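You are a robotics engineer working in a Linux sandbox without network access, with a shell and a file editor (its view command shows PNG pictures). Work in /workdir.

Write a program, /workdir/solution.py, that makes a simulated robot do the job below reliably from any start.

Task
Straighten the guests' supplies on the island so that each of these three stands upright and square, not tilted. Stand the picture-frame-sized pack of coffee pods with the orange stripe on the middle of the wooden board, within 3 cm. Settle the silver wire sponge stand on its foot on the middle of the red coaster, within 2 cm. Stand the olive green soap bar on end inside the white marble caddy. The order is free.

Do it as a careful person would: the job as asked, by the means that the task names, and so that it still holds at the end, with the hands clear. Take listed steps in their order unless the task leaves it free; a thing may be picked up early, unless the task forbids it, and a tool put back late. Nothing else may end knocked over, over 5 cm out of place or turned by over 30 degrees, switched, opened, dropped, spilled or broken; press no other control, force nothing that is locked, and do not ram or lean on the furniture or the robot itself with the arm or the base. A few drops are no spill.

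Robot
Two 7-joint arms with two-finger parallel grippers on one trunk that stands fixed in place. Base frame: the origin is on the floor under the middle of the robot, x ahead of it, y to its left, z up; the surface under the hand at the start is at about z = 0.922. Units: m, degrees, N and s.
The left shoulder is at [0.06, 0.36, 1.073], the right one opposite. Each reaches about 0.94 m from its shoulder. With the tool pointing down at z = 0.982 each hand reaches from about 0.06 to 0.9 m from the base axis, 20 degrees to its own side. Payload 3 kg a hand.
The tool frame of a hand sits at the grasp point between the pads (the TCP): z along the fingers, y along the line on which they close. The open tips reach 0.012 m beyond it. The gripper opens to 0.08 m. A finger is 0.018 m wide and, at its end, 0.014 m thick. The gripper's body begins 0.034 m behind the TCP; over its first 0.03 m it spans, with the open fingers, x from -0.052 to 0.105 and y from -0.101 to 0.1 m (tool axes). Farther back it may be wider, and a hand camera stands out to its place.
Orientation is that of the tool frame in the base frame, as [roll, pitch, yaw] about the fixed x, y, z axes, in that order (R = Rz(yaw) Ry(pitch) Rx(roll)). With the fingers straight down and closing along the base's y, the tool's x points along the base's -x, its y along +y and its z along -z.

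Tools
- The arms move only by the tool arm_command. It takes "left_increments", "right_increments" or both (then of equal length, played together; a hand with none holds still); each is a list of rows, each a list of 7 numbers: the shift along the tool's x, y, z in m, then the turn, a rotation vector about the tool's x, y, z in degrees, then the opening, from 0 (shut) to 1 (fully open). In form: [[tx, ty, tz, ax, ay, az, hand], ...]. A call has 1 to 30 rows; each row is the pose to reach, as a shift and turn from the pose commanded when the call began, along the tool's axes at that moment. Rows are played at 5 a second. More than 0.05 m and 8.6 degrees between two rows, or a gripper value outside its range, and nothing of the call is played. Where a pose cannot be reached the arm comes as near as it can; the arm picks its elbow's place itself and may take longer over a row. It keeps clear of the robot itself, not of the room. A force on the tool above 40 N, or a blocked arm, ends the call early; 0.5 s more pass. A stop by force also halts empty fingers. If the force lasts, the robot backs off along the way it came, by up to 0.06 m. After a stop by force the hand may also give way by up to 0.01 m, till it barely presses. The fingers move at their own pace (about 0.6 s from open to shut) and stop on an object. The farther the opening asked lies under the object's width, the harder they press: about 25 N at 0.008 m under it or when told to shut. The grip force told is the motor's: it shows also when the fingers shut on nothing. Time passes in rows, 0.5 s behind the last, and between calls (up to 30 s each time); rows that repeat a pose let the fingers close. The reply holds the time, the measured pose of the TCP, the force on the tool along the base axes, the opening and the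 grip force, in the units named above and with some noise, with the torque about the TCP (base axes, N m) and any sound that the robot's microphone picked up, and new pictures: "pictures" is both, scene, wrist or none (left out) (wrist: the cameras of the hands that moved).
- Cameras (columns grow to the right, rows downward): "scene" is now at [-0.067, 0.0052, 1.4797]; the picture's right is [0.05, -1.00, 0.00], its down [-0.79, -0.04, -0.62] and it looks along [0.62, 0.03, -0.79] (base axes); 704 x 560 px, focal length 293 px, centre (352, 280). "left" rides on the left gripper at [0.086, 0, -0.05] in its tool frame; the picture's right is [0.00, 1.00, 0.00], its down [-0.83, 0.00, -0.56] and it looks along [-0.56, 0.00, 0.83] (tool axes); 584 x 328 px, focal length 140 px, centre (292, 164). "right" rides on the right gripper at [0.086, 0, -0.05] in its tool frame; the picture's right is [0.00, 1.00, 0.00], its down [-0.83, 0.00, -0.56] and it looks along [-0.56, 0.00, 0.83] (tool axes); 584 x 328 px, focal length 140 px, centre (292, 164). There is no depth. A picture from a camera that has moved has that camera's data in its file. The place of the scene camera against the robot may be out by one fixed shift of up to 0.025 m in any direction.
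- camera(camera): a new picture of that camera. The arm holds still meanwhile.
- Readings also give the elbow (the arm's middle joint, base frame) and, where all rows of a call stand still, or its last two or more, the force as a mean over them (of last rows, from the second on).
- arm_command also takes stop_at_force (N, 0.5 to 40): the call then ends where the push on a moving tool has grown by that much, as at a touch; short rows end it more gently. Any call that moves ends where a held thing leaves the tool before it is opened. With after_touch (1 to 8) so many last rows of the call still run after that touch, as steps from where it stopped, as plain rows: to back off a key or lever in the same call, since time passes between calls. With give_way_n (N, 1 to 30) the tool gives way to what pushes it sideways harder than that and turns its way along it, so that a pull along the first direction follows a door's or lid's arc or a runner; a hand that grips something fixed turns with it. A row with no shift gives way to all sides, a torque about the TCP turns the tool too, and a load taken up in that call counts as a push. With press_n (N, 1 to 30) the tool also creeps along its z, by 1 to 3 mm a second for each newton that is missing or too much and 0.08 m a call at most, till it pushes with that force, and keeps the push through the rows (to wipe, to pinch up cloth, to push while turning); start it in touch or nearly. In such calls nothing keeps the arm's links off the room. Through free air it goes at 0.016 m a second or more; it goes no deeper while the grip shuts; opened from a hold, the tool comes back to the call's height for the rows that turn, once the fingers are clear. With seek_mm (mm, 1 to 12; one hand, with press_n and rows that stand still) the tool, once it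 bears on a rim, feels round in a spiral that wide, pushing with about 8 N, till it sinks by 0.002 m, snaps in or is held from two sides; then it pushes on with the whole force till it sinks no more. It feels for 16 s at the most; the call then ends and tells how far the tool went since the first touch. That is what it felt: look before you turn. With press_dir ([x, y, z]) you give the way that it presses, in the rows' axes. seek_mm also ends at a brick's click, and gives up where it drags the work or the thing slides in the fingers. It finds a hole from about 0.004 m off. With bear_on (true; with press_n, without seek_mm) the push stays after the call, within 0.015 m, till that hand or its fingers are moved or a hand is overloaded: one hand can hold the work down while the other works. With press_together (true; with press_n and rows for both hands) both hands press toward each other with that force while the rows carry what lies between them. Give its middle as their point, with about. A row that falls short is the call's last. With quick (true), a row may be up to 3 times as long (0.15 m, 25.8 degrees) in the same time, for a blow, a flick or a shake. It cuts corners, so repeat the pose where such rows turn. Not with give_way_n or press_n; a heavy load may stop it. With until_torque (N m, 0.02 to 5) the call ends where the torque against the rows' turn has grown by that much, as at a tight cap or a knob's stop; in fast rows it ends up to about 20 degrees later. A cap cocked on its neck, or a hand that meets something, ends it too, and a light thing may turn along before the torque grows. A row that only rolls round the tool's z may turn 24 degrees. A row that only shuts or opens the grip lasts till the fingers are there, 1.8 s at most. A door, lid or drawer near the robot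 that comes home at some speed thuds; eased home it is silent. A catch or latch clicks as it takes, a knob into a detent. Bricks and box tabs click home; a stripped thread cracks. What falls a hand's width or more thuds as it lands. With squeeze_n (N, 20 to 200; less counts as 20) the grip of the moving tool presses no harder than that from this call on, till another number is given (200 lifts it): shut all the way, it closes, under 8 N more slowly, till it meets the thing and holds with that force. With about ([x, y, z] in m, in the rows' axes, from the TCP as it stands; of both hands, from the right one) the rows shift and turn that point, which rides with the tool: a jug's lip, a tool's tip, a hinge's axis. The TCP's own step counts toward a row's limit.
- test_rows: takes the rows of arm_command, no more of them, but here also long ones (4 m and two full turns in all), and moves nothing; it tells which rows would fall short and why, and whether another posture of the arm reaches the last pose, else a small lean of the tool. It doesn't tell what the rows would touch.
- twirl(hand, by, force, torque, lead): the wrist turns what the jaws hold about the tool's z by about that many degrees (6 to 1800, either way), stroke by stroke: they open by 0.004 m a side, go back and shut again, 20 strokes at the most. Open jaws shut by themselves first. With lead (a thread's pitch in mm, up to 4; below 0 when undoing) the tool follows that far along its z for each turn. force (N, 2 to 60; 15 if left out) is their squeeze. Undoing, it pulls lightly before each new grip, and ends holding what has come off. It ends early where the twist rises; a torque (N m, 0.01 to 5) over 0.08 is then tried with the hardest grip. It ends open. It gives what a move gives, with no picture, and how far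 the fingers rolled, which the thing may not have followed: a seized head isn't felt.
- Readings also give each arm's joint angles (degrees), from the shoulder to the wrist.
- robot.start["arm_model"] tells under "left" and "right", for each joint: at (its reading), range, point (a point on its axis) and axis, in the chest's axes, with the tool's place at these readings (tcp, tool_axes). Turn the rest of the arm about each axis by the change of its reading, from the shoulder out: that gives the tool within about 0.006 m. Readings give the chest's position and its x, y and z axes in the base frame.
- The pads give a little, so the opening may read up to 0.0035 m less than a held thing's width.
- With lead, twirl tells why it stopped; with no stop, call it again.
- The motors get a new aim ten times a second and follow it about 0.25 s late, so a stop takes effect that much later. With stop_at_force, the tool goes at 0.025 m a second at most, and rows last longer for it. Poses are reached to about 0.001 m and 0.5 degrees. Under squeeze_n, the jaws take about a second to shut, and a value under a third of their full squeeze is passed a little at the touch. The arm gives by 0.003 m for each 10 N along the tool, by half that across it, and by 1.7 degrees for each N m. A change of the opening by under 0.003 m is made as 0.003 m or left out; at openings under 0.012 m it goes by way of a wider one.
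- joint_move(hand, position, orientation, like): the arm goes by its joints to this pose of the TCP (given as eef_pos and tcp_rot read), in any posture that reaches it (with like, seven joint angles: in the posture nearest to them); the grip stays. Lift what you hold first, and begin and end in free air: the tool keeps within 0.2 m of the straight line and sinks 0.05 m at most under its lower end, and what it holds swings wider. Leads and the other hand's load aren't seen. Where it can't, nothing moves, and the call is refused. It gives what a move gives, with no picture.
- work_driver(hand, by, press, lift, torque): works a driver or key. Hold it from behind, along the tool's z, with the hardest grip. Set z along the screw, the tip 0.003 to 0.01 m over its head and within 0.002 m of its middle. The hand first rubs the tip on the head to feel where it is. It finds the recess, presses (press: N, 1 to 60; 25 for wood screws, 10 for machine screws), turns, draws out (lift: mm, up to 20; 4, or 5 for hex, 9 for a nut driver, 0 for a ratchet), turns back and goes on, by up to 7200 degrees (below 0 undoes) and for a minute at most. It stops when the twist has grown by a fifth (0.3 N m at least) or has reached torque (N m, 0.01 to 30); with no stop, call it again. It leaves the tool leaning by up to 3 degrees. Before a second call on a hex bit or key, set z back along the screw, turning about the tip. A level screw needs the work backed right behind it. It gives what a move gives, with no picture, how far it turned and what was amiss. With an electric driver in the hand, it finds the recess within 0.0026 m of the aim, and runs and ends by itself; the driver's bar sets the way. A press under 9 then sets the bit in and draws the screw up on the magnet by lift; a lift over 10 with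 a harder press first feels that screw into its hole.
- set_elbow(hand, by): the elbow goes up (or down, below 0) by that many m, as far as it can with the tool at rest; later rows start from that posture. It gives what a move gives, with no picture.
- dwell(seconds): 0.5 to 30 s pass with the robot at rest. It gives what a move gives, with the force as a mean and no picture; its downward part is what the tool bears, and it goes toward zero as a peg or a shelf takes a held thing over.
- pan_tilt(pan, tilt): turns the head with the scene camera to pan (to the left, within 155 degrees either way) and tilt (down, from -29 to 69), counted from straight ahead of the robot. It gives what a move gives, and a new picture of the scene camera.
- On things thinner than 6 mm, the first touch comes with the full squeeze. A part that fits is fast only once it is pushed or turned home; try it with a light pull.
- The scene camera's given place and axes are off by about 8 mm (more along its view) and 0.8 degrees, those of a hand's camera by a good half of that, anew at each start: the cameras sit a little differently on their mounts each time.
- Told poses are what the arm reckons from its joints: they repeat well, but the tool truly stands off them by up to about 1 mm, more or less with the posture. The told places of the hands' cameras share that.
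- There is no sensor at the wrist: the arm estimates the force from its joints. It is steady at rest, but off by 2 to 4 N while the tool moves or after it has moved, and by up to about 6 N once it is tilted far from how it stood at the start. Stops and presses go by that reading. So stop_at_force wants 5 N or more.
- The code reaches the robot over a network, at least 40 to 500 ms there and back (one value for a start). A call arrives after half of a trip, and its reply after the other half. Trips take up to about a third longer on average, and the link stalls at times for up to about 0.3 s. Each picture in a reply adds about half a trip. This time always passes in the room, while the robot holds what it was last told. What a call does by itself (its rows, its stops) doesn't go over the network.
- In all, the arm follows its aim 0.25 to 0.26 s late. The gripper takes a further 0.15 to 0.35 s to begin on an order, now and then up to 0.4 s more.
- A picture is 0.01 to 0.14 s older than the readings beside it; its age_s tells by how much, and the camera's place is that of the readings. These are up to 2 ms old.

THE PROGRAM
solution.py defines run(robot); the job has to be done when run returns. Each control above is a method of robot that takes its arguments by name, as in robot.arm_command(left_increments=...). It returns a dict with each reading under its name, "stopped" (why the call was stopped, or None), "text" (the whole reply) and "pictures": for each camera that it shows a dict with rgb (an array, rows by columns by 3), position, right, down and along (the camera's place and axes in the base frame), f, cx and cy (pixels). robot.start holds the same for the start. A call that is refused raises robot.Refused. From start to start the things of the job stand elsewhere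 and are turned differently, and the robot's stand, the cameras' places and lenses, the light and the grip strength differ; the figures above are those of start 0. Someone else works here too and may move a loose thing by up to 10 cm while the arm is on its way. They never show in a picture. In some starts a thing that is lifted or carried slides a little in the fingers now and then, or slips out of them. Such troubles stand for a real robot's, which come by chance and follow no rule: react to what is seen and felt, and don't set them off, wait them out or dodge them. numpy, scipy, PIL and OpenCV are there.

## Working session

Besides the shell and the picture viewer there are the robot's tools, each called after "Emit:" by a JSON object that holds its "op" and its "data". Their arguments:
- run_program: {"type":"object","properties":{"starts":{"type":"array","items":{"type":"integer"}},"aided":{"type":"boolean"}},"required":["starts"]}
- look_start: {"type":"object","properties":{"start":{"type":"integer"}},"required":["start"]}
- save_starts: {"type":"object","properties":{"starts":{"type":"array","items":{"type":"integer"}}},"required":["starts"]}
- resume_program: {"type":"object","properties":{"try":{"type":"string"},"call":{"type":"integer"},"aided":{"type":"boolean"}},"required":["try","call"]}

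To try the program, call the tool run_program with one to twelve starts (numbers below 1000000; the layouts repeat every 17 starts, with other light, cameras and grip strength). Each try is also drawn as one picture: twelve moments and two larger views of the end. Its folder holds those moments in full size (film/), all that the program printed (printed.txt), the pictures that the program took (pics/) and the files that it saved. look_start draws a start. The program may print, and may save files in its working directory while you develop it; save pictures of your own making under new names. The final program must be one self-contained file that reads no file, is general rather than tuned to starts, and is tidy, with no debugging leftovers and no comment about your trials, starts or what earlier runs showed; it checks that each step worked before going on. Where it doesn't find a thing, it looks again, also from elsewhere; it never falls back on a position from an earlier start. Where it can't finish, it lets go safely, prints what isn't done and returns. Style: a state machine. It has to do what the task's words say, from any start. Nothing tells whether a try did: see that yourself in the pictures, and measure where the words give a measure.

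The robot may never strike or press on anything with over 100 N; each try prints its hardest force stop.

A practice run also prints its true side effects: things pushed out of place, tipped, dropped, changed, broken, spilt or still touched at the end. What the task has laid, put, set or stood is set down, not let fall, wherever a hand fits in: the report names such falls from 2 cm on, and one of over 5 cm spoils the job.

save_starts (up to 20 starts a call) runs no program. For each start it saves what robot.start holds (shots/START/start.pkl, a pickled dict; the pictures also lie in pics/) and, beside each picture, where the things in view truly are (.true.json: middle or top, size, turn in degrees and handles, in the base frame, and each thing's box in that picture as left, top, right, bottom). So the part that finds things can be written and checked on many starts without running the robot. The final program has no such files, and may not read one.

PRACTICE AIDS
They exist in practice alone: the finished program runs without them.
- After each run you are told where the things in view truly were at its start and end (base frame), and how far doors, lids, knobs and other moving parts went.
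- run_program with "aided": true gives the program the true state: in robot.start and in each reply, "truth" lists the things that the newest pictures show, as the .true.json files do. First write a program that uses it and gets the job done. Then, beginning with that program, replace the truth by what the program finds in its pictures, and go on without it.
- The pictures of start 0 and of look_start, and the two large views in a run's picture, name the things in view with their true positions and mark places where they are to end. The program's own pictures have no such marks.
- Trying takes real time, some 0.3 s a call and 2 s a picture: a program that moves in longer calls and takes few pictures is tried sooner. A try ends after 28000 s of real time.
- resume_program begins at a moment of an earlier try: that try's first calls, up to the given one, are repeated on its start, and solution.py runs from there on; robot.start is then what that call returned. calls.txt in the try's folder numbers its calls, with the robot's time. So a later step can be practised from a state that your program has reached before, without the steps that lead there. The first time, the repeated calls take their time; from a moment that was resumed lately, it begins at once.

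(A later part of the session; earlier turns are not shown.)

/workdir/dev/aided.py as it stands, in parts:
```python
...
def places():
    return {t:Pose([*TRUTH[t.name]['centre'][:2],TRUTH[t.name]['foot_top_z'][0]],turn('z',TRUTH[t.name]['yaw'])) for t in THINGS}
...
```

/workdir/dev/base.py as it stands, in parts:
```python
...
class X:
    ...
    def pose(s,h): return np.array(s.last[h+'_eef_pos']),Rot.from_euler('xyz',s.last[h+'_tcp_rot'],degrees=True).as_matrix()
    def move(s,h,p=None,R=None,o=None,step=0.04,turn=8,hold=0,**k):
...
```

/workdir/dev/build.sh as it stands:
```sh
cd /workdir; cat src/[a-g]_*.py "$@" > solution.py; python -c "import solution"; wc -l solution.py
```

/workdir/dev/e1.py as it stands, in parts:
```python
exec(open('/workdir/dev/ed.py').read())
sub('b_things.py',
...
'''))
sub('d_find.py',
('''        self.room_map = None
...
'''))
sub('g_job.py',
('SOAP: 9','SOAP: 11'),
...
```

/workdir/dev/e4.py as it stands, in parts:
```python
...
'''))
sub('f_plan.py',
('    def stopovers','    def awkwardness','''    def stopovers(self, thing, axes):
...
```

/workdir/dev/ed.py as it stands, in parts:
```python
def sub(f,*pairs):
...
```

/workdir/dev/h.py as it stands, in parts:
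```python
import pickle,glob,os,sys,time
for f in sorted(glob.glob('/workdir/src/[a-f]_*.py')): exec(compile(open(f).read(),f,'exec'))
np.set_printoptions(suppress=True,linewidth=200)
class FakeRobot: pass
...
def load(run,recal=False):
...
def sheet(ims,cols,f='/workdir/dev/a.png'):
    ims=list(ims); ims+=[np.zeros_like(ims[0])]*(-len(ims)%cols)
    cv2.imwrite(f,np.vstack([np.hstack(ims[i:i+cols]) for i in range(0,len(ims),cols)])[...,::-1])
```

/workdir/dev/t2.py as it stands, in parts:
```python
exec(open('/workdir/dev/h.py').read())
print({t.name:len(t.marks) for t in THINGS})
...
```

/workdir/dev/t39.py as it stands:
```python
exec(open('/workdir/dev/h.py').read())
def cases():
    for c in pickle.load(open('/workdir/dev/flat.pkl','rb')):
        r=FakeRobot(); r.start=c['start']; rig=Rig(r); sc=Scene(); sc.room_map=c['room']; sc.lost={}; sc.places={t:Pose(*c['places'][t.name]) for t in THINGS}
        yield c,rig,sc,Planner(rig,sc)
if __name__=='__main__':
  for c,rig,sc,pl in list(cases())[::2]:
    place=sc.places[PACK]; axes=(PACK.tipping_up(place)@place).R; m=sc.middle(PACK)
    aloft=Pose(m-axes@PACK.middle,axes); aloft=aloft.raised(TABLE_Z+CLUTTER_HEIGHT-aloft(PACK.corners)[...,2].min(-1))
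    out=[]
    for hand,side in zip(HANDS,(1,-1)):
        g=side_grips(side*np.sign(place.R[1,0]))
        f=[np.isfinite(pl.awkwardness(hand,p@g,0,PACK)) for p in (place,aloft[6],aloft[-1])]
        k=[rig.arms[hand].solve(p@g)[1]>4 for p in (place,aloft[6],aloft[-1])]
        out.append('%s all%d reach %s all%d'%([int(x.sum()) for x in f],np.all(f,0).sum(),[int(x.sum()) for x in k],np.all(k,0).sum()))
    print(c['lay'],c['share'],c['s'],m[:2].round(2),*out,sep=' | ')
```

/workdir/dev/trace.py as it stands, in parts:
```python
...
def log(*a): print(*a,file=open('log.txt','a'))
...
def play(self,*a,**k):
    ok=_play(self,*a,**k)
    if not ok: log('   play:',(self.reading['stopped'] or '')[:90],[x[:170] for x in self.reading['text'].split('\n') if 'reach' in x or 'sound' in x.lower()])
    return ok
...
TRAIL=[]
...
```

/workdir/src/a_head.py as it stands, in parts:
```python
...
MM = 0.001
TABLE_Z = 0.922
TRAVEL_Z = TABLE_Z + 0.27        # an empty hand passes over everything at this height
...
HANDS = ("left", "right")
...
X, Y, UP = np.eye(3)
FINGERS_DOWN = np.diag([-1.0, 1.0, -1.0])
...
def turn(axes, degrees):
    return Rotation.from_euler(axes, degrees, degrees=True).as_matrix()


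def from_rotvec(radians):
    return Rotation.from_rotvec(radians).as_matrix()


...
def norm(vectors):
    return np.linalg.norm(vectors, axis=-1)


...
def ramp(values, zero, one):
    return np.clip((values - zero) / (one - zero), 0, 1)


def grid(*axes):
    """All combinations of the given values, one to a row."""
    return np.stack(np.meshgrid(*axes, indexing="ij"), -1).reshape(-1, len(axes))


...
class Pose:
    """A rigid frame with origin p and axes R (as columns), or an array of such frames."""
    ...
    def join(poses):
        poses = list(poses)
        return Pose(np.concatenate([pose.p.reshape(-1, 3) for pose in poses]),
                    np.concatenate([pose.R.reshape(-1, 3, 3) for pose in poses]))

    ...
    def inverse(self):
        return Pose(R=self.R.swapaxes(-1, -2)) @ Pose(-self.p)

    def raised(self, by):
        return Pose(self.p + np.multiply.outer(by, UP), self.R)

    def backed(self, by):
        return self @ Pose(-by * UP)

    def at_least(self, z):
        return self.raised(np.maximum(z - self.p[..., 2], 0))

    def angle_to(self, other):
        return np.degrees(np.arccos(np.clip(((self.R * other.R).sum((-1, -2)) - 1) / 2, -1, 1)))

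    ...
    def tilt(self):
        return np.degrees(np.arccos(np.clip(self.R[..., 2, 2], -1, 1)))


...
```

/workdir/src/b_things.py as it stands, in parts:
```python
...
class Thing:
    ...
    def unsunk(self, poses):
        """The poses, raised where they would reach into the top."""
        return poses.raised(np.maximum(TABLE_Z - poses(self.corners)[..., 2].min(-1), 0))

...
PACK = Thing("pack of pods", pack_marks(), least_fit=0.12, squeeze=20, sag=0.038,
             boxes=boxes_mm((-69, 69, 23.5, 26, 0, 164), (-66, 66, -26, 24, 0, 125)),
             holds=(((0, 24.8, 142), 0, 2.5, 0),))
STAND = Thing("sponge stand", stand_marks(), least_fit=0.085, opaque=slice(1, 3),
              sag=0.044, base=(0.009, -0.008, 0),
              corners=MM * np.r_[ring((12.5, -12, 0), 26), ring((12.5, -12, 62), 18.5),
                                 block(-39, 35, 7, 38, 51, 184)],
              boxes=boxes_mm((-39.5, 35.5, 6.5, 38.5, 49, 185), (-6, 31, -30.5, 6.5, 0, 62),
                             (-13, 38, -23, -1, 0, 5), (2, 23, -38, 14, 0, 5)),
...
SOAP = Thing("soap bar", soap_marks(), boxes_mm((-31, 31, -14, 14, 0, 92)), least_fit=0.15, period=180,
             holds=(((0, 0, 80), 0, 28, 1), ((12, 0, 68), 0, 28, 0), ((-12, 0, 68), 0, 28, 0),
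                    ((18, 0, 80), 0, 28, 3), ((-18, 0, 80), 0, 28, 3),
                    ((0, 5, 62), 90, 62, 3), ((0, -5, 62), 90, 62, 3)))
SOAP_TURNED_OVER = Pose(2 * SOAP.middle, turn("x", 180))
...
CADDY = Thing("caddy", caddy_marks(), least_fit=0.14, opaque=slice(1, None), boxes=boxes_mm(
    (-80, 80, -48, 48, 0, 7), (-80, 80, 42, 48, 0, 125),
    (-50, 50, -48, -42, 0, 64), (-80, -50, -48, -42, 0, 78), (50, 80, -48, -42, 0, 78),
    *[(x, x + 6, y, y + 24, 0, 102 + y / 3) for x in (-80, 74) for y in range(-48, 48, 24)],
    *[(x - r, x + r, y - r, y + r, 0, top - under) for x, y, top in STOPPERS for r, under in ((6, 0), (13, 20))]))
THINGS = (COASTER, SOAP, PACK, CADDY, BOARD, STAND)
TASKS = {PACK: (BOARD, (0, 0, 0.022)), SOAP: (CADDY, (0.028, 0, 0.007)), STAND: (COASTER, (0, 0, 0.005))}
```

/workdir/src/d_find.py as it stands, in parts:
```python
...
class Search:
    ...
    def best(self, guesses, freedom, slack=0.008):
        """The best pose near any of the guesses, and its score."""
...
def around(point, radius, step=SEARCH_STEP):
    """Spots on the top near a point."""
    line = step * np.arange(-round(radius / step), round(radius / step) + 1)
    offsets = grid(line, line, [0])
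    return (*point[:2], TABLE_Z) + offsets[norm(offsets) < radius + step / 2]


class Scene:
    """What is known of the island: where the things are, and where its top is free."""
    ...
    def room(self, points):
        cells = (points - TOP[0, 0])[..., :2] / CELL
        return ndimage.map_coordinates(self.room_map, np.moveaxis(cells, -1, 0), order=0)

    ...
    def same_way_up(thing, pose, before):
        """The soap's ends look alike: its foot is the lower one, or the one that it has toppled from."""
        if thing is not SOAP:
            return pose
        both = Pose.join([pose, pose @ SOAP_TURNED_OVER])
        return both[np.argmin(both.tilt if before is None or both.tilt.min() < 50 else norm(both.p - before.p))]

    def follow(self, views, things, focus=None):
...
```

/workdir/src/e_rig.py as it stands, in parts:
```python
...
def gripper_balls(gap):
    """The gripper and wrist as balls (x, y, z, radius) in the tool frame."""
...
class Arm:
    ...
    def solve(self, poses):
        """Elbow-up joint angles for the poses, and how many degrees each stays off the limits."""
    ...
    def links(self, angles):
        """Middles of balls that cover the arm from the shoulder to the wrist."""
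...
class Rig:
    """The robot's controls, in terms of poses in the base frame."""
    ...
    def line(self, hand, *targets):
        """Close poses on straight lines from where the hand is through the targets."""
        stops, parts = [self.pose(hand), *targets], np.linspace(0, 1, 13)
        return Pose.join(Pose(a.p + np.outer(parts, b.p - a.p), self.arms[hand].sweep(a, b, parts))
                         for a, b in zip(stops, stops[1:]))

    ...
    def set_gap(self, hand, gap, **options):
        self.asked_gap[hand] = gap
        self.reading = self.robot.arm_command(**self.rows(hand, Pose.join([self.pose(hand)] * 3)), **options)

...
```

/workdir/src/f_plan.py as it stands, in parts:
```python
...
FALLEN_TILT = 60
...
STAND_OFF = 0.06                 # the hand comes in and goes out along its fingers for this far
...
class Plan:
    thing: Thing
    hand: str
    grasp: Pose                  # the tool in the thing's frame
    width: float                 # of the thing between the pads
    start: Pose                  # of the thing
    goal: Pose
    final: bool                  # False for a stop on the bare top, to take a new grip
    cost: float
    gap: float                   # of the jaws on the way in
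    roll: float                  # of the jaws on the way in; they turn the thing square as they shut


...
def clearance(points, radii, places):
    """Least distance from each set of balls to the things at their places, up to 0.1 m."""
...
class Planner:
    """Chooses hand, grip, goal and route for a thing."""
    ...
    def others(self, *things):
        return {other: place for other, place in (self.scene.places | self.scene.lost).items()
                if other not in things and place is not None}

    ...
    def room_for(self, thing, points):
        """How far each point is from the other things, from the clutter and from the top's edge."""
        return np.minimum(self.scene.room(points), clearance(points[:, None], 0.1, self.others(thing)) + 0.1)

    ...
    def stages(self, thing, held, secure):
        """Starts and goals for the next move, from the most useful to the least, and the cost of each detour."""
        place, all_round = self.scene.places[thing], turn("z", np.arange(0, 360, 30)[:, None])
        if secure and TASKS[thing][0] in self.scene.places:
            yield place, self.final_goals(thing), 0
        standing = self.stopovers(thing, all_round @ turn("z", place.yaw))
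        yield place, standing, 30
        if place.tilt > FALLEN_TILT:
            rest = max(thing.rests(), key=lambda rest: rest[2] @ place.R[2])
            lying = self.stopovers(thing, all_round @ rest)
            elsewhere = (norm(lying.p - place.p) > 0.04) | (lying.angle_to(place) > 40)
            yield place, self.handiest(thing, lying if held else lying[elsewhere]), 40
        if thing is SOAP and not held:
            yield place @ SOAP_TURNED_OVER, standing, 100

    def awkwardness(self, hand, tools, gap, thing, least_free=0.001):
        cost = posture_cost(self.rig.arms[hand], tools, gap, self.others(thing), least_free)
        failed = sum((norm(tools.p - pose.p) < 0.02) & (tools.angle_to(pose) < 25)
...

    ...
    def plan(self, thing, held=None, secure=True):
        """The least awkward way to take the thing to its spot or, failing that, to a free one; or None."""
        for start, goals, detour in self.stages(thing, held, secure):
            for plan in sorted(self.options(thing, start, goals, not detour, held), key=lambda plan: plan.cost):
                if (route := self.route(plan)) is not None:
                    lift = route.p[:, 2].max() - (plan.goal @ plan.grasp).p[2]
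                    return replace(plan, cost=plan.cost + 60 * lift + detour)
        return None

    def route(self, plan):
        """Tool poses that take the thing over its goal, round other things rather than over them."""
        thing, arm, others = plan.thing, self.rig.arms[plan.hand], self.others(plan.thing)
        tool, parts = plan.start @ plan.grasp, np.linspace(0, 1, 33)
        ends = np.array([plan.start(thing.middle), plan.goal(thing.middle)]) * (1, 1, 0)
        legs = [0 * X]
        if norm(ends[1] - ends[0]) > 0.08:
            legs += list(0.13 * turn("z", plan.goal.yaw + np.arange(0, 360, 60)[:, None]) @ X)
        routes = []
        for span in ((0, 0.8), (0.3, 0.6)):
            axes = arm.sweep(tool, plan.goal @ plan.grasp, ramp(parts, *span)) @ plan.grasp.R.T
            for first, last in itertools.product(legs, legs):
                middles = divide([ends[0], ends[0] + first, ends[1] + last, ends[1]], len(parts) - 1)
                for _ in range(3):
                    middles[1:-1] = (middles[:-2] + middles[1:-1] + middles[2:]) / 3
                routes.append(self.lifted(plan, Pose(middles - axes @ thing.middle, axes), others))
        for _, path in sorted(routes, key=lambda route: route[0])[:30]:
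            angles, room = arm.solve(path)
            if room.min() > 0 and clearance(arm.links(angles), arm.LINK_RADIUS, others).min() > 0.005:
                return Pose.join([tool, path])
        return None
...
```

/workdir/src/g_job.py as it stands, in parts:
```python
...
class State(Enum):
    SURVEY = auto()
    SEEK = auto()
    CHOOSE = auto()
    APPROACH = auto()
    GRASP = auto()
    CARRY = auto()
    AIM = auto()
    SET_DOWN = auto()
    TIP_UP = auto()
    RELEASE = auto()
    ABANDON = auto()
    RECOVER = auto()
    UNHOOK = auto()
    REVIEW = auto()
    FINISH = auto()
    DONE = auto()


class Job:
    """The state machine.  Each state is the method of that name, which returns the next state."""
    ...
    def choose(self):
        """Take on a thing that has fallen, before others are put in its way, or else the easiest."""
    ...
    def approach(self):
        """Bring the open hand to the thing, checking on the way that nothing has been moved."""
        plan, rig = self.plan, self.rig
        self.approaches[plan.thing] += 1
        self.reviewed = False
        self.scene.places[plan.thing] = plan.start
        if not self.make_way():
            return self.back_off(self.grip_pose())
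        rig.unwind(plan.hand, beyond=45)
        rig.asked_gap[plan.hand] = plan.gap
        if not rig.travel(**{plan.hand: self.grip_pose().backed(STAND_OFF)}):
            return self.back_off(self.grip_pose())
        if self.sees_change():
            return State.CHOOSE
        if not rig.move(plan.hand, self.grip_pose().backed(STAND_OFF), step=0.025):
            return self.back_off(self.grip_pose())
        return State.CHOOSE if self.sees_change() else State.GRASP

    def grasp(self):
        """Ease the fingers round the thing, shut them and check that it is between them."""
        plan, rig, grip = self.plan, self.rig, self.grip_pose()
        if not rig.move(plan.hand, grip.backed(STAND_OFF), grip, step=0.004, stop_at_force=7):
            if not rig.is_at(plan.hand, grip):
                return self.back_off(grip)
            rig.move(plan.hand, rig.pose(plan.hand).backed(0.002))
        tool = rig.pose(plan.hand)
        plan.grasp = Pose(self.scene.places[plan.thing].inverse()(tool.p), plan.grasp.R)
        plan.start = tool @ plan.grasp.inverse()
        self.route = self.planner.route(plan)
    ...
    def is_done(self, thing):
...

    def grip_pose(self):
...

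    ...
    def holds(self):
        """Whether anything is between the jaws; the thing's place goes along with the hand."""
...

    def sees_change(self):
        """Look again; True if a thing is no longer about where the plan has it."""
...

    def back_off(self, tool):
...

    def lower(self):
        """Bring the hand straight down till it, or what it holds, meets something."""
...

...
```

```bash
cd /workdir && ls -la dev/flat.pkl runs/033_start3074 && cat > dev/t40.py <<'EOF'
exec(open('/workdir/dev/t39.py').read().split("if __name__")[0])
def desc(p,sc): return None if p is None else '%s w%.0f lean%.0f tl%.0f cost%.1f final%d goal tilt%.0f over%d roll%d'%(p.hand,p.width*1e3,180-p.grasp.tilt,180-(p.start@p.grasp).tilt,p.cost,p.final,p.goal.tilt,p.start.angle_to(sc.places[p.thing])>90,p.roll)
if __name__=='__main__':
  c,rig,sc,pl=next(x for x in cases() if x[0]['lay']==14)
  sc.places[PACK]=Pose((.526,-.130,.944),turn('z',-103)); sc.places.pop(STAND)
  print({t.name:(p.p.round(3),p.yaw.round()) for t,p in sc.places.items()})
  for yaw in (172,82):
    for s in (90,-90):
        R=turn('z',yaw)@turn('x',s); sc.places[SOAP]=Pose(np.array([.551,.081,.936])-R@SOAP.middle,R); t=time.time()
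        print(yaw,s,R[:,2].round(2),clearance(sc.places[SOAP](SOAP.skin),0,pl.others(SOAP)).round(3),desc(pl.plan(SOAP),sc),round(time.time()-t))
EOF
python dev/t40.py
```

```text
-rw-r--r-- 1 agent agent 34808123 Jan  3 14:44 dev/flat.pkl

runs/033_start3074:
total 1668
drwxr-xr-x   2 agent agent    4096 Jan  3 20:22 .
drwxr-xr-x 149 agent agent    4096 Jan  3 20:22 ..
-rw-r--r--   1 agent agent    3410 Jan  1  1970 calls.txt
-rw-r--r--   1 agent agent 1594194 Jan  1  1970 film.png
-rw-r--r--   1 agent agent    4620 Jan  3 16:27 log.txt
-rw-r--r--   1 agent agent      32 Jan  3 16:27 printed.txt
-rw-r--r--   1 agent agent   82620 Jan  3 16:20 solution.py
{'coaster': (array([0.43 , 0.36 , 0.922]), np.float64(-3.0)), 'soap bar': (array([0.536, 0.121, 0.922]), np.float64(81.0)), 'pack of pods': (array([ 0.526, -0.13 ,  0.944]), np.float64(-103.0)), 'caddy': (array([0.647, 0.143, 0.922]), np.float64(-90.0)), 'wooden board': (array([ 0.527, -0.131,  0.922]), np.float64(167.0))}
172 90 [0.14 0.99 0.  ] 0.011 None 1
172 -90 [-0.14 -0.99  0.  ] 0.011 None 1
82 90 [ 0.99 -0.14  0.  ] -0.002 left w62 lean125 tl35 cost52.2 final0 goal tilt90 over0 roll0 2
82 -90 [-0.99  0.14  0.  ] -0.002 left w62 lean60 tl30 cost39.9 final0 goal tilt0 over0 roll0 1
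```

```bash
cd /workdir && cat dev/ed.py && cat > dev/mklay.py <<'EOF'
exec(open('/workdir/dev/h.py').read())
import re
L={}
for c in pickle.load(open('/workdir/dev/flat.pkl','rb')): L.setdefault(c['lay'],dict(start=c['start'],room=np.float32(c['room']),places=c['places']))
for f in sorted(glob.glob('/workdir/runs/0[01]*/log.txt')):
    d=f.split('/')[-2]; lay=int(d.split('start')[1])%17
    if int(d[:3])<7 or d[:3]=='015': continue
    m=re.search(r'survey.*pack\((\S+) (\S+) (\S+) y(\S+) t',open(f).read())
    if m: L[lay]['places'][PACK.name]=(np.array([float(m[1])/1e3,float(m[2])/1e3,TABLE_Z]),turn('z',float(m[4])))
print([(k,round(float(Pose(*v['places'][PACK.name]).tilt))) for k,v in L.items()])
pickle.dump(L,open('/workdir/dev/layouts.pkl','wb'))
EOF
python dev/mklay.py && python - <<'EOF'
exec(open('/workdir/dev/ed.py').read())
sub('f_plan.py',
("    width: float                 # of the thing between the pads\n","    width: float                 # of the thing between the pads; 0 to drag it under the shut fingers\n"),
("""        if thing is SOAP and not held:
            yield place @ SOAP_TURNED_OVER, standing, 100
""",""),
("""                    return replace(plan, cost=plan.cost + 60 * lift + detour)
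        return None
""","""                    return replace(plan, cost=plan.cost + 60 * lift + detour)
        if thing is SOAP and not held and self.scene.places[thing].tilt > FALLEN_TILT:
            return min(self.drags(thing), key=lambda plan: plan.cost, default=None)
        return None

    def drags(self, thing):
        \"\"\"For each hand, the best plan to slide a thing into the open from where the jaws cannot get round it.\"\"\"
        place, middle, others = self.scene.places[thing], self.scene.middle(thing), self.others(thing)
        top = (*middle[:2], place(thing.corners)[:, 2].max() + 0.012)
        touches = place.inverse() @ Pose(top, turn("ZY", grid(range(0, 360, 30), (-25, 0, 25))) @ FINGERS_DOWN)
        shifts = (around(middle, 0.15, 0.03) - middle) * (1, 1, 0)
        free = np.array([clearance(place(thing.skin) + part * shifts[:, None], 0, others)
                         for part in np.linspace(0, 1, 11)])
        shifts = shifts[(free.min(0) > np.minimum(free[0], 0.004) - MM) & (norm(shifts) > 0.04)]
        goals, (a, b) = Pose(shifts) @ place, grid(range(len(touches)), range(len(shifts))).astype(int).T
        goal_cost = 60 + 30 * ramp(self.room_for(thing, middle + shifts), 0.12, 0) + 20 * norm(shifts)
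        for hand in HANDS:
            cost = self.awkwardness(hand, place @ touches, 0, thing)[a] + goal_cost[b]
            cost += self.awkwardness(hand, goals[b] @ touches[a], 0, thing)
            if np.isfinite(cost).any():
                k = cost.argmin()
                yield Plan(thing, hand, touches[a[k]], 0, place, goals[b[k]], False, cost[k], 0, 0)
"""))
sub('d_find.py',
("""        return both[np.argmin(both.tilt if before is None or both.tilt.min() < 50 else norm(both.p - before.p))]
""","""        if before is None or both.tilt.min() < 50:
            return both[np.argmin(both.tilt)]
        return both[np.argmin(norm(both.p - before.p) - 0.1 * both.R[..., 2] @ before.R[:, 2])]
"""))
sub('g_job.py',
("    GRASP = auto()\n","    DRAG = auto()\n    GRASP = auto()\n"),
('''"""Bring the open hand to the thing,''','''"""Bring the hand to the thing,'''),
("""        return State.CHOOSE if self.sees_change() else State.GRASP
""","""        if self.sees_change():
            return State.CHOOSE
        return State.GRASP if plan.width else State.DRAG

    def drag(self):
        \"\"\"Feel for the thing's top with the shut fingers, and slide it into the open.\"\"\"
        plan, rig, touch = self.plan, self.rig, self.grip_pose()
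        rig.move(plan.hand, touch.backed(STAND_OFF), touch.raised(0.01), step=0.004, stop_at_force=7)
        if not rig.reading["stopped"]:
            self.lower()
        if not -0.02 < rig.pose(plan.hand).p[2] - touch.p[2] < 0.01:
            return self.back_off(touch)
        rig.move(plan.hand, Pose(plan.goal.p - plan.start.p) @ rig.pose(plan.hand), step=0.005, press_n=8)
        self.scene.places[plan.thing] = plan.goal
        return State.RECOVER
"""))
EOF
cat > dev/t41.py <<'EOF'
import sys
SRC={'old':'/workdir/dev/src_v3/','new':'/workdir/src/'}[sys.argv[1]]
exec(open('/workdir/dev/h.py').read().replace('/workdir/src/',SRC)); exec(open(SRC+'g_job.py').read())
T={'so':SOAP,'sp':STAND}[sys.argv[2]]; N=int(sys.argv[3]); tot=Counter(); rooms=[]
for lay,c in sorted(pickle.load(open('/workdir/dev/layouts.pkl','rb')).items()):
    r=FakeRobot(); r.start=c['start']; rig=Rig(r); sc=Scene(); sc.room_map=c['room']; sc.lost={}; A={t:Pose(*c['places'][t.name]) for t in THINGS}; rng=np.random.default_rng(lay)
    def job(places,placed):
        j=Job.__new__(Job); j.rig,j.scene=rig,sc; sc.places=dict(places); j.planner=Planner(rig,sc); j.placed=set(placed); j.approaches,j.searches=Counter(),Counter(); j.reviewed=True; return j
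    j=job(A,())
    while j.choose() is State.APPROACH and not (j.plan.thing is T and j.plan.final):
        sc.places[j.plan.thing]=j.plan.goal
        if j.plan.final: j.placed.add(j.plan.thing)
    base,placed=dict(sc.places),set(j.placed); ends=np.array([j.plan.start.p,sc.places[TASKS[T][0]].p]); out=[]
    for n in range(N):
        while True:
            rests=[r for r in T.rests() if abs(r[2,2])<.7 and (T is not SOAP or abs(r[2,1])>.9)]
            R=turn('z',rng.uniform(0,360))@rests[rng.integers(len(rests))]
            m=ends[0]+(1 if T is SOAP else rng.uniform())*(ends[1]-ends[0])+rng.normal(0,.05,3)-.03*X*(T is SOAP); P=Pose(m-R@T.middle,R); P=P.raised(TABLE_Z-P(T.corners)[:,2].min())
            if clearance(P(T.skin),0,{k:v for k,v in base.items() if k is not T})>.001 and sc.room(P(T.corners)).min()>0: break
        j=job({**base,T:P},placed); s=''
        while j.choose() is State.APPROACH and len(s)<7 and 'lll' not in s and 'DDD' not in s:
            p=j.plan; j.approaches[p.thing]+=1
            s+='o' if p.thing is not T else 'D' if not p.width else 'X' if p.start.angle_to(sc.places[T])>90 else 'F' if p.final else 'l' if p.goal.tilt>30 else 'u'
            if p.thing is T and not p.final: rooms.append((sc.room(p.goal(T.middle[None]))[0],norm((p.goal(T.middle)-p.start(T.middle))[:2])))
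            sc.places[p.thing]=p.goal
            if p.final: j.placed.add(p.thing)
            if T in j.placed: break
        ok=T in j.placed; out.append(s+'!'*(not ok)); tot['fail' if not ok else 'over' if 'X' in s else 'ok']+=1; tot['moves']+=len(s.replace('o',''))
    print(lay,*out,end=' | ',flush=True)
print(tot,np.percentile(rooms,[10,50,90],axis=0).T.round(3).tolist())
EOF
export OMP_NUM_THREADS=1; (python dev/t41.py old so 3 > dev/o0.txt 2>&1 &) ; timeout 570 python dev/t41.py new so 3 > dev/o1.txt 2>&1; cat dev/o0.txt dev/o1.txt
```

```text
def sub(f,*pairs):
    f=f if '/' in f else 'src/'+f
    s=open('/workdir/'+f).read()
    for p in pairs:
        if len(p)==3:
            i=s.index(p[0]); j=s.index(p[1],i) if p[1] else len(s); s=s[:i]+p[2]+s[j:]
        else:
            assert p[0] in s,(f,p[0]); s=s.replace(*p)
    open('/workdir/'+f,'w').write(s)
[(0, 0), (1, 0), (2, 0), (3, 0), (4, 0), (5, 0), (6, 0), (7, 0), (8, 0), (9, 0), (10, 0), (11, 0), (12, 0), (13, 0), (14, 0), (15, 0), (16, 0)]
0 luF luF uF | 1 lluF luF ouF | 2 luF o! lluF | 3 oXF ouF luF | 4 oo! ooXF luoF | 5 oXF uF o! | 6 luF o! o! | 7 uF o! o! | 8 ouF o! o! | 9 oluF oXF oluF | 10 o! uF oluF | 11 uF oo! luoF | 12 oluF luF lluF | 13 o! oXF uF | 0 luF luF uF | 1 lluF luF ouF | 2 luF o! lluF | 3 DuF DuF luF | 4 ooDDD! oDuF luoF | 5 DuF uF DuF | 6 luF DuF DuF | 7 uF DluF DuF | 8 ouF DuF DuF | 9 oluF DluF oluF | 10 oDlluF uF oluF | 
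```

```bash
cd /workdir && cat > dev/wall.py <<'EOF'

import os
START=int((os.getcwd()+' start0').split('start')[1].split()[0])
DROPS=[1]
_due=Job.is_due
Job.is_due=lambda self,t: (t is SOAP or not DROPS) and not self.is_done(SOAP) and _due(self,t)
Job.review=lambda self: setattr(self,'reviewed',True) or State.CHOOSE
Job.finish=lambda self: State.DONE
_carry=Job.carry
def carry(self):
    plan,rig=self.plan,self.rig
    if DROPS and plan.thing is SOAP:
        C=self.scene.places[CADDY]; best=None
        for side,spot,along in [(s,(0.03*s,-.097,0),X) for s in (1,-1)]+[(s,(e*.129,.03*s,0),Y) for s in (1,-1) for e in (1,-1)]:
            for yaw in (0,180):
                U=C@Pose(spot,turn('z',yaw+90*along[0])); way=-side*C.R@along
                tip=lambda a: Pose(U.p,from_rotvec(np.radians(a)*np.cross(UP,way))@U.R)
                free=min(clearance(SOAP.unsunk(tip(90))(SOAP.skin),0,self.planner.others(SOAP,CADDY)),.02)
                G=SOAP.unsunk(tip(32)); c=self.planner.awkwardness(plan.hand,Pose.join([G.raised(.015)@plan.grasp]),.06,SOAP)[0]-2000*free+8*along[1]
                if best is None or c<best[0]: best=c,G
        R=self.planner.route(replace(plan,goal=best[1])) if np.isfinite(best[0]) else None
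        if R is None: TRAIL.append('nodrop'); DROPS.clear(); return _carry(self)
        rig.play({plan.hand:R},step=.018,degrees=5)
        if not self.holds(): return State.RECOVER
        DROPS.clear()
        rig.move(plan.hand,best[1].raised(.015)@plan.grasp,stop_at_force=7)
        T=rig.pose(plan.hand); rig.set_gap(plan.hand,.07)
        rig.move(plan.hand,T.backed(.07))
        rig.set_gap(plan.hand,0); TRAIL.append('!DROP'); log('DROP'); self.scene.places[SOAP]=best[1]
        return State.RECOVER
    return _carry(self)
Job.carry=carry
EOF
sh dev/build.sh dev/wall.py dev/trace.py; cat dev/o0.txt
```

```text
1680 solution.py
0 luF luF uF | 1 lluF luF ouF | 2 luF o! lluF | 3 oXF ouF luF | 4 oo! ooXF luoF | 5 oXF uF o! | 6 luF o! o! | 7 uF o! o! | 8 ouF o! o! | 9 oluF oXF oluF | 10 o! uF oluF | 11 uF oo! luoF | 12 oluF luF lluF | 13 o! oXF uF | 
```

Emit:
{"op": "run_program", "data": {"starts": [109,110,116], "aided": true}}

```text
start 109: the program ran to its end; ended at 291 s after 163 calls; force stops 0; side effects: none; picture: runs/034_start109/film.png
truly, at the start (base frame, m): pack of refillable pods middle [0.357, 0.13, 1.004], turned -90.0 degrees; serving board top [0.437, -0.201, 0.944], turned 93.0 degrees; wire sponge stand middle [0.215, 0.072, 1.014], turned 51.0 degrees; silicone coaster middle [0.271, 0.191, 0.924], turned 157.0 degrees; olive soap bar middle [0.549, 0.378, 0.968], turned 142.0 degrees; marble caddy well top [0.597, 0.091, 0.929], turned -90.0 degrees; bottle stopper middle [0.611, 0.143, 0.983], turned -96.0 degrees; marble caddy middle [0.597, 0.091, 0.985], turned -90.0 degrees; bottle stopper middle [0.58, 0.112, 0.975], turned -96.0 degrees; wooden board middle [0.437, -0.201, 0.933], turned 93.0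 degrees; sprung end of the grey-tipped tension rod middle [0.3, 0.467, 0.93], slid to -0.0 (shut 0.0, open 0.05); hand towel middle [0.739, 0.399, 0.928], its own corners [[0.651, 0.117, 0.925], [0.654, 0.117, 0.931], [0.657, 0.674, 0.931], [0.655, 0.676, 0.925]], 53% lying open; hand towel middle [0.525, 0.598, 0.933], its own corners [[0.437, 0.46, 0.925], [0.444, 0.457, 0.93], [0.451, 0.459, 0.936], [0.438, 0.475, 0.941]], 26% lying open; sprung end of the white-tipped tension rod middle [0.542, -0.419, 0.885], slid to -0.0 (shut 0.0, open 0.05); grey-tipped tension rod middle [0.3, 0.655, 0.93], turned -90.0 degrees
truly, at the end (base frame, m): pack of refillable pods middle [0.438, -0.201, 1.026], turned -88.0 degrees; serving board top [0.437, -0.201, 0.944], turned 93.0 degrees; wire sponge stand middle [0.215, 0.072, 1.014], turned 51.0 degrees; silicone coaster middle [0.271, 0.191, 0.924], turned 157.0 degrees; olive soap bar middle [0.598, 0.063, 0.975], turned 0.0 degrees; marble caddy middle [0.597, 0.091, 0.985], turned -90.0 degrees; bottle stopper middle [0.58, 0.112, 0.975], turned -96.0 degrees; bottle stopper middle [0.611, 0.143, 0.983], turned -96.0 degrees; wooden board middle [0.437, -0.201, 0.933], turned 93.0 degrees; sprung end of the white-tipped tension rod middle [0.542, -0.419, 0.885], slid to -0.0 (shut 0.0, open 0.05); white-tipped tension rod middle [0.353, -0.419, 0.885], turned 0.0 degrees; hand towel middle [0.739, 0.399, 0.928], its own corners [[0.651, 0.117, 0.925], [0.654, 0.117, 0.931], [0.657, 0.674, 0.931], [0.655, 0.676, 0.925]], 53% lying open; right island drawer middle [0.331, -0.021, 0.784], slid to 0.0 (shut 0.0, open 0.3)
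truly, parts that move: sprung end of the grey-tipped tension rod slides from 0 (shut) to 50 (open) mm: -0 at the start, -0 to -0 on the way, -0 at the end; sprung end of the white-tipped tension rod slides from 0 (shut) to 50 (open) mm: -0 at the start, -0 to -0 on the way, -0 at the end; left island drawer slides from 0 (shut) to 300 (open) mm: 0 at the start, 0 to 0 on the way, 0 at the end; right island drawer slides from 0 (shut) to 300 (open) mm: 0 at the start, 0 to 0 on the way, 0 at the end
 so!DROP!car?so90 pa so~!dra?so90 so~- so

start 110: the program ran to its end; ended at 433 s after 242 calls; force stops 0; side effects: none; picture: runs/034_start110/film.png
truly, at the start (base frame, m): pack of refillable pods middle [0.408, 0.143, 1.004], turned -90.0 degrees; serving board top [0.76, -0.238, 0.944], turned 174.0 degrees; wire sponge stand middle [0.373, -0.128, 1.014], turned -135.0 degrees; silicone coaster middle [0.319, 0.065, 0.924], turned -162.0 degrees; olive soap bar middle [0.331, 0.271, 0.968], turned 47.0 degrees; marble caddy well top [0.696, -0.009, 0.929], turned -90.0 degrees; bottle stopper middle [0.711, 0.043, 0.983], turned -96.0 degrees; hand towel middle [0.839, 0.299, 0.928], its own corners [[0.751, 0.017, 0.925], [0.754, 0.017, 0.931], [0.757, 0.574, 0.931], [0.755, 0.576, 0.925]], 53% lying open; bottle stopper middle [0.679, 0.012, 0.975], turned -96.0 degrees; hand towel middle [0.625, 0.498, 0.933], its own corners [[0.537, 0.36, 0.925], [0.544, 0.357, 0.93], [0.551, 0.359, 0.936], [0.538, 0.375, 0.941]], 26% lying open; marble caddy middle [0.696, -0.009, 0.985], turned -90.0 degrees; sprung end of the grey-tipped tension rod middle [0.4, 0.367, 0.93], slid to -0.0 (shut 0.0, open 0.05); wooden board middle [0.76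, -0.238, 0.933], turned 174.0 degrees; right island drawer middle [0.431, -0.121, 0.784], slid to 0.0 (shut 0.0, open 0.3)
truly, at the end (base frame, m): pack of refillable pods middle [0.762, -0.239, 1.026], turned -96.0 degrees; serving board top [0.76, -0.238, 0.944], turned 174.0 degrees; wire sponge stand middle [0.373, -0.128, 1.014], turned -135.0 degrees; silicone coaster middle [0.319, 0.065, 0.924], turned -162.0 degrees; olive soap bar middle [0.695, -0.036, 0.975], turned -179.0 degrees; marble caddy well top [0.696, -0.009, 0.929], turned -90.0 degrees; marble caddy middle [0.696, -0.009, 0.985], turned -90.0 degrees; bottle stopper middle [0.68, 0.012, 0.975], turned -96.0 degrees; bottle stopper middle [0.711, 0.043, 0.983], turned -96.0 degrees; wooden board middle [0.76, -0.238, 0.933], turned 174.0 degrees; white-tipped tension rod middle [0.453, -0.519, 0.885], turned 0.0 degrees; right island drawer middle [0.431, -0.121, 0.784], slid to 0.0 (shut 0.0, open 0.3); sprung end of the white-tipped tension rod middle [0.642, -0.519, 0.885], slid to -0.0 (shut 0.0, open 0.05); hand towel middle [0.839, 0.299, 0.928], its own corners [[0.751, 0.017, 0.925], [0.754, 0.017, 0.931], [0.757, 0.574, 0.931], [0.755, 0.576, 0.925]], 53% lying open
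truly, parts that move: sprung end of the grey-tipped tension rod slides from 0 (shut) to 50 (open) mm: -0 at the start, -0 to -0 on the way, -0 at the end; right island drawer slides from 0 (shut) to 300 (open) mm: 0 at the start, 0 to 0 on the way, 0 at the end; sprung end of the white-tipped tension rod slides from 0 (shut) to 50 (open) mm: -0 at the start, -0 to -0 on the way, -0 at the end; left island drawer slides from 0 (shut) to 300 (open) mm: 0 at the start, 0 to 0 on the way, 0 at the end
 so!car?so0 so!DROP!car?so90 pa so~!dra?so90 so~!car?so90 so~M so~- so

start 116: the program ran to its end; ended at 326 s after 170 calls; force stops 0; side effects: none; picture: runs/034_start116/film.png
truly, at the start (base frame, m): pack of refillable pods middle [0.394, 0.16, 1.004], turned -90.0 degrees; serving board top [0.527, -0.131, 0.944], turned -13.0 degrees; wire sponge stand middle [0.271, 0.166, 1.014], turned 171.0 degrees; silicone coaster middle [0.429, 0.36, 0.924], turned 86.0 degrees; olive soap bar middle [0.536, 0.121, 0.968], turned -100.0 degrees; marble caddy well top [0.647, 0.141, 0.929], turned -90.0 degrees; wooden board middle [0.527, -0.131, 0.933], turned -13.0 degrees; marble caddy middle [0.647, 0.141, 0.985], turned -90.0 degrees; bottle stopper middle [0.63, 0.162, 0.975], turned -96.0 degrees; bottle stopper middle [0.661, 0.193, 0.983], turned -96.0 degrees; sprung end of the grey-tipped tension rod middle [0.35, 0.517, 0.93], slid to -0.0 (shut 0.0, open 0.05)
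truly, at the end (base frame, m): pack of refillable pods middle [0.526, -0.13, 1.026], turned -103.0 degrees; serving board top [0.527, -0.131, 0.944], turned -13.0 degrees; wire sponge stand middle [0.255, 0.174, 1.014], turned 176.0 degrees; silicone coaster middle [0.429, 0.36, 0.924], turned 86.0 degrees; olive soap bar middle [0.646, 0.117, 0.975], turned 0.0 degrees; marble caddy well top [0.647, 0.141, 0.929], turned -90.0 degrees; marble caddy middle [0.647, 0.141, 0.985], turned -90.0 degrees; bottle stopper middle [0.63, 0.162, 0.975], turned -96.0 degrees; bottle stopper middle [0.661, 0.193, 0.983], turned -96.0 degrees; wooden board middle [0.527, -0.131, 0.933], turned -13.0 degrees; white-tipped tension rod middle [0.403, -0.369, 0.885], turned 0.0 degrees; sprung end of the white-tipped tension rod middle [0.592, -0.369, 0.885], slid to -0.0 (shut 0.0, open 0.05); hand towel middle [0.789, 0.449, 0.928], its own corners [[0.701, 0.167, 0.925], [0.704, 0.167, 0.931], [0.707, 0.724, 0.931], [0.705, 0.726, 0.925]], 53% lying open; right island drawer middle [0.381, 0.029, 0.784], slid to 0.0 (shut 0.0, open 0.3)
truly, parts that move: sprung end of the grey-tipped tension rod slides from 0 (shut) to 50 (open) mm: -0 at the start, -0 to -0 on the way, -0 at the end; sprung end of the white-tipped tension rod slides from 0 (shut) to 50 (open) mm: -0 at the start, -0 to -0 on the way, -0 at the end; right island drawer slides from 0 (shut) to 300 (open) mm: 0 at the start, 0 to 0 on the way, 0 at the end; left island drawer slides from 0 (shut) to 300 (open) mm: 0 at the start, 0 to 0 on the way, 0 at the end
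 so!DROP!car?so90 pa so~!dra?so90 so~- soM so
```

```bash
cd /workdir && for s in 109 110 116; do grep -A2 "drag>" runs/034_start$s/log.txt | head -1| cut -c1-130;  grep -A4 "drag>" runs/034_start$s/log.txt | grep seek\> | cut -c1-130; done; echo; sed -n '/drag>/,$p' runs/034_start116/log.txt | grep -v "choose>SEEK" | cut -c1-210 | sed 's/ v[0-9]* cpu[0-9.]*//' | head -20; grep "approach>CHOOSE" runs/034_start110/log.txt | cut -c1-250; python - <<'EOF'
import pickle
D=pickle.load(open('/workdir/runs/034_start116/log.pkl','rb')); last=None
for i,l in enumerate(D['log']):
    t=l['truth'].get('sponge stand')
    if t and (t['centre'],t['yaw'])!=last: last=(t['centre'],t['yaw']); print(i,l['tag'],l['reading']['time_s'],last,t['tilt'])
EOF
```

```text
  171 drag>RECOVER v47 cpu0.0 soap(413 115 936 y-180 t90) true[0.502, 0.084, 0.936] y0.0 t90  
  188 seek>CHOOSE v54 cpu5.0 soap(412 115 936 y179 t90) true[0.412, 0.114, 0.936] y0.0 t90  
  234 drag>RECOVER v63 cpu0.0 soap(599 183 936 y91 t90) true[0.688, 0.122, 0.936] y90.0 t90  
  250 seek>CHOOSE v70 cpu5.3 soap(600 183 936 y90 t90) true[0.598, 0.182, 0.936] y89.0 t90  
  178 drag>RECOVER v47 cpu0.0 soap(487 134 936 y178 t90) true[0.548, 0.132, 0.936] y179.0 t90  
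  199 seek>CHOOSE v54 cpu4.9 soap(488 134 936 y179 t90) true[0.489, 0.132, 0.936] y179.0 t90  

  178 drag>RECOVER soap(487 134 936 y178 t90) true[0.548, 0.132, 0.936] y179.0 t90  
  187 recover>CHOOSE LOST soap bar  
  199 seek>CHOOSE soap(488 134 936 y179 t90) true[0.489, 0.132, 0.936] y179.0 t90  
  199 choose>APPROACH soap bar right w62 lean60 cost56.9 final0 soap(488 84 968 y-61 t0) 
  216 approach>GRASP  
  225 grasp>CARRY soap(488 134 936 y179 t90) true[0.489, 0.132, 0.936] y179.0 t90  gap62.2 d0
  234 carry>AIM soap(488 83 998 y-60 t0) true[0.489, 0.132, 0.936] y179.0 t90  gap62.2 d0
  237 aim>SET_DOWN soap(488 83 998 y-61 t0) true[0.489, 0.084, 1.0] y-61.0 t1 soap bar right w62 lean60 cost34.3 final0 soap(488 83 968 y-60 t0) gap62.2 d0
   play: stopped in row 15 (right hand): the force on the tool changed by as much as was asked; the []
  243 set_down>RELEASE  gap62.2 d0
  248 release>CHOOSE soap(488 83 968 y-60 t0) true[0.489, 0.084, 0.968] y-61.0 t0  
  248 choose>APPROACH soap bar left w28 lean0 cost11.2 final1 soap(646 117 975 y-0 t0) 
   play:  ['right hand out of reach, approached as far as the arm can: row 6 (row 6: joint 1 at its end (1 is at the shoulder); short by 0.008 m and 0.0 degrees)']
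   play:  ['right hand out of reach, approached as far as the arm can: row 1 (row 1: joint 1 at its end (1 is at the shoulder); short by 0.007 m and 0.0 degrees)']
  276 approach>CHOOSE spon(256 175 1014 y176 t0) true[0.255, 0.174, 1.014] y176.0 t0  
  276 choose>APPROACH soap bar left w28 lean0 cost11.2 final1 soap(646 117 975 y-0 t0) 
  294 approach>GRASP soap(490 84 968 y-60 t0) true[0.489, 0.084, 0.968] y-61.0 t0  
  306 grasp>CARRY soap(490 84 968 y-60 t0) true[0.489, 0.084, 0.968] y-61.0 t0  gap28.1 d0
  311 carry>AIM soap(646 117 1046 y0 t0) true[0.489, 0.084, 0.968] y-61.0 t0  gap28.0 d0
  314 aim>SET_DOWN soap(647 117 1046 y0 t0) true[0.646, 0.117, 1.046] y0.0 t0 soap bar left w28 lean0 cost8.4 final1 soap(646 117 975 y-0 t0) gap28.0 d0
  331 approach>CHOOSE v92 cpu2.8 soap(546 107 936 y94 t90) true[0.547, 0.106, 0.936] y93.0 t90  
0 survey 1.1 ([0.271, 0.166, 1.014], 171.0) 0
69 approach 275.5 ([0.255, 0.174, 1.014], 176.0) 0
```

```bash
cd /workdir && awk '$2>243 && $2<277{printf "%s:%s:%s ", $1,$2,substr($4,1,1)}' runs/034_start116/calls.txt; ls runs/034_start116/film; python - <<'EOF'
exec(open('/workdir/dev/h.py').read())
D=pickle.load(open('/workdir/runs/034_start116/log.pkl','rb')); r=FakeRobot(); r.start=D['start']; rig=Rig(r); ims=[]
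print(rig.arms['right'].limits.tolist())
for i in (56,59,62,65,68,71):
    l=D['log'][i]; rig.reading=l['reading']; S={STAND:Pose(*D['log'][50]['places'][STAND.name])}
    for h in HANDS:
        a=np.array(l['reading'][h+'_joint angles']); L=rig.arms[h].links(a); b=gripper_balls(.08)
        print(i,l['tag'],h,a.round().tolist(),rig.pose(h).p.round(2),'link%.3f grip%.3f'%(clearance(L,.062,S),clearance(rig.pose(h)(b[:,:3]),b[:,3],S)),'stand' in l['reading']['text'])
    ims.append(l['pic']['rgb'][60:420,130:530])
sheet(ims[2:],4)
EOF
```

```text
127:244.3:a 128:245.7:a 129:247.7:a 130:247.8:c 131:247.9:c 132:248.1:c 133:257.0:a 134:257.8:a 135:262.3:j 136:268.0:a 137:269.4:a 138:271.8:j 139:275.5:a 140:275.6:c 141:275.7:c 142:275.9:c 00_0s.png
01_14s.png
02_51s.png
03_86s.png
04_109s.png
05_129s.png
06_157s.png
07_187s.png
08_212s.png
09_248s.png
10_295s.png
11_326s.png
[[-164.0, 164.0], [-99.0, 99.0], [-164.0, 164.0], [6.0, 174.0], [-164.0, 164.0], [-33.0, 179.0], [-209.0, 119.0]]
56 approach left [22.0, -25.0, -48.0, 116.0, 11.0, 91.0, -108.0] [0.45 0.54 1.21] link0.100 grip0.100 False
56 approach right [22.0, -2.0, 19.0, 110.0, 28.0, 54.0, -61.0] [0.49 0.09 1.19] link0.100 grip0.100 False
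59 approach left [22.0, -25.0, -48.0, 116.0, 11.0, 91.0, -108.0] [0.45 0.54 1.21] link0.100 grip0.100 False
59 approach right [24.0, 11.0, 21.0, 123.0, 36.0, 30.0, -75.0] [0.49 0.09 0.99] link0.094 grip0.099 False
62 grasp left [22.0, -25.0, -48.0, 116.0, 11.0, 91.0, -108.0] [0.45 0.54 1.21] link0.100 grip0.100 False
62 grasp right [26.0, 20.0, 22.0, 120.0, 36.0, 22.0, -76.0] [0.49 0.12 0.94] link0.049 grip0.087 False
65 aim left [22.0, -25.0, -48.0, 116.0, 11.0, 91.0, -108.0] [0.45 0.54 1.21] link0.100 grip0.100 False
65 aim right [119.0, 41.0, -79.0, 140.0, -20.0, -30.0, -121.0] [0.48 0.08 1.01] link0.064 grip0.038 False
68 release left [22.0, -25.0, -48.0, 116.0, 11.0, 91.0, -108.0] [0.45 0.54 1.21] link0.100 grip0.100 False
68 release right [129.0, 34.0, -80.0, 151.0, -0.0, -31.0, -140.0] [0.44 0.06 1.01] link0.082 grip0.025 False
71 approach left [-32.0, -19.0, 56.0, 111.0, 16.0, 80.0, -41.0] [0.49 0.08 1.19] link0.100 grip0.100 False
71 approach right [38.0, -47.0, -38.0, 137.0, 4.0, 69.0, -70.0] [ 0.45 -0.35  1.21] link0.100 grip0.100 False
```

View /workdir/dev/a.png

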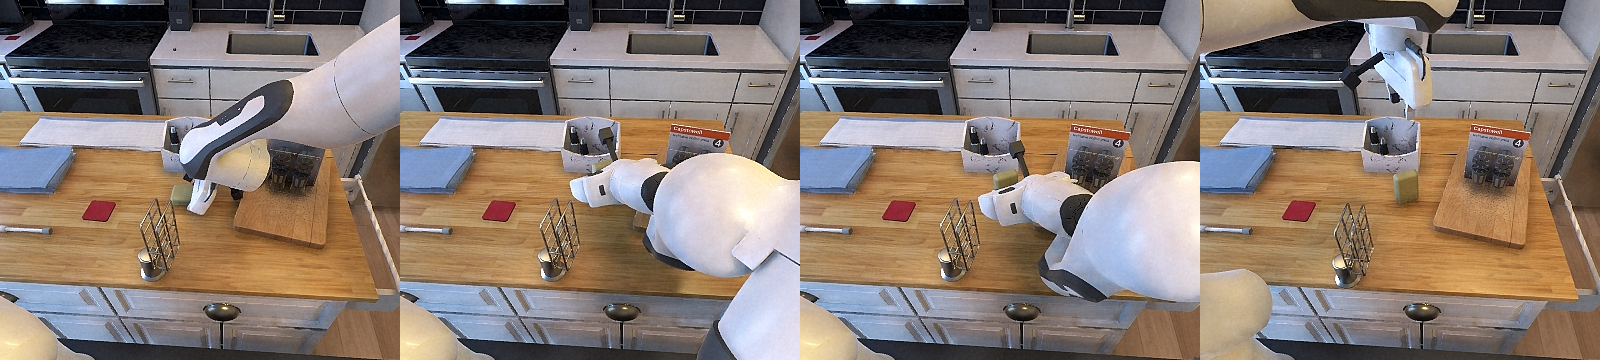

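```bash
cd /workdir && cat > dev/t42.py <<'EOF'
exec(open('/workdir/dev/h.py').read())
for f in sorted(glob.glob('/workdir/runs/0[23]*/log.pkl')):
    D=pickle.load(open(f,'rb')); r=FakeRobot(); r.start=D['start']
    if 'arm_model' not in r.start: continue
    rig=Rig(r); seen=set()
    for l in D['log']:
        rig.reading=l['reading']
        for h in HANDS:
            P=rig.pose(h); a=np.array(l['reading'][h+'_joint angles'])
            if P.p[2]>1.13 or (l['group'],h) in seen or l['tag']=='approach': continue
            seen.add((l['group'],h)); q,room=rig.arms[h].solve(Pose.join([P,P.at_least(TRAVEL_Z)]))
            d=norm(rig.arms[h].links(a)-rig.arms[h].links(q[0])).max()
            if q[0,5]<25 or d>.25: print(f.split('/')[-2][:3],f.split('/')[-2][9:],l['tag'],h[0],'real',a.round().astype(int).tolist(),'plan',q[0].round().astype(int).tolist(),room.round(),'d%.2f'%d)
EOF
python dev/t42.py | head -40
```

```text
023 108 grasp l real [-42, -67, 90, 113, 46, 93, -61] plan [66, 13, 0, 116, -9, 75, -17] [74. 51.] d0.34
034 110 grasp l real [-43, 14, 58, 136, -75, 18, 80] plan [14, 7, 0, 139, -58, 8, 70] [41. 73.] d0.07
034 116 aim r real [119, 41, -79, 140, -20, -30, -121] plan [44, 7, 0, 126, -131, 17, -40] [33. 44.] d0.22
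034 116 release r real [129, 34, -80, 151, 0, -31, -140] plan [46, -1, 1, 136, -132, 20, -37] [32. 45.] d0.21
```

```bash
cd /workdir && python - <<'EOF'
exec(open('/workdir/dev/h.py').read())
for run in ('034_start116','034_start110','034_start109','023_start101','023_start104','023_start108'):
    D=pickle.load(open(f'/workdir/runs/{run}/log.pkl','rb')); r=FakeRobot(); r.start=D['start']; rig=Rig(r); G=[l for l in D['log'] if l['camera']=='scene']
    for a,b in zip(G,G[1:]):
        if a['tag']=='grasp' and b['tag']=='aim':
            rig.reading=b['reading']; h=min(HANDS,key=lambda h:rig.pose(h).p[2]); E=rig.pose(h); rig.reading=a['reading']
            if abs(E.tilt-rig.pose(h).tilt)<3: continue
            q,room=rig.arms[h].solve(rig.line(h,E)); print(run[9:],h[0],q[::2,4].round(),q[::2,5].round(),'real',np.round(b['reading'][h+'_joint angles'])[:6],'d%.2f'%norm(rig.arms[h].links(np.array(b['reading'][h+'_joint angles']))-rig.arms[h].links(q[-1])).max())
EOF
```

```text
116 r [  48.   48.   48.    4. -110. -125. -131.] [27. 16.  5. -7. -2.  8. 17.] real [119.  41. -79. 140. -20. -30.] d0.22
110 l [-108.  -78.  -18.   10.   19.   24.   27.] [26. 13. 14. 32. 51. 70. 88.] real [  3.  17.  10. 106.  25.  87.] d0.01
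109 l [-27. -21. -11.   6.  29.  50.  65.] [76. 63. 50. 41. 39. 44. 55.] real [ 16. -22.  -3. 157.  64.  55.] d0.00
101 l [3. 3. 2. 2. 1. 1. 0.] [73. 74. 75. 76. 78. 79. 80.] real [ 24. -56.   9. 155.   8.  81.] d0.07
104 r [35. 33. 29. 22. 15.  7.  0.] [78. 72. 67. 64. 63. 65. 69.] real [-32. -43.  67. 120.  39.  82.] d0.24
108 l [-9. -3.  4. 11. 18. 23. 28.] [75. 71. 69. 70. 72. 77. 82.] real [-38. -23.  68. 135.  42.  94.] d0.12
```

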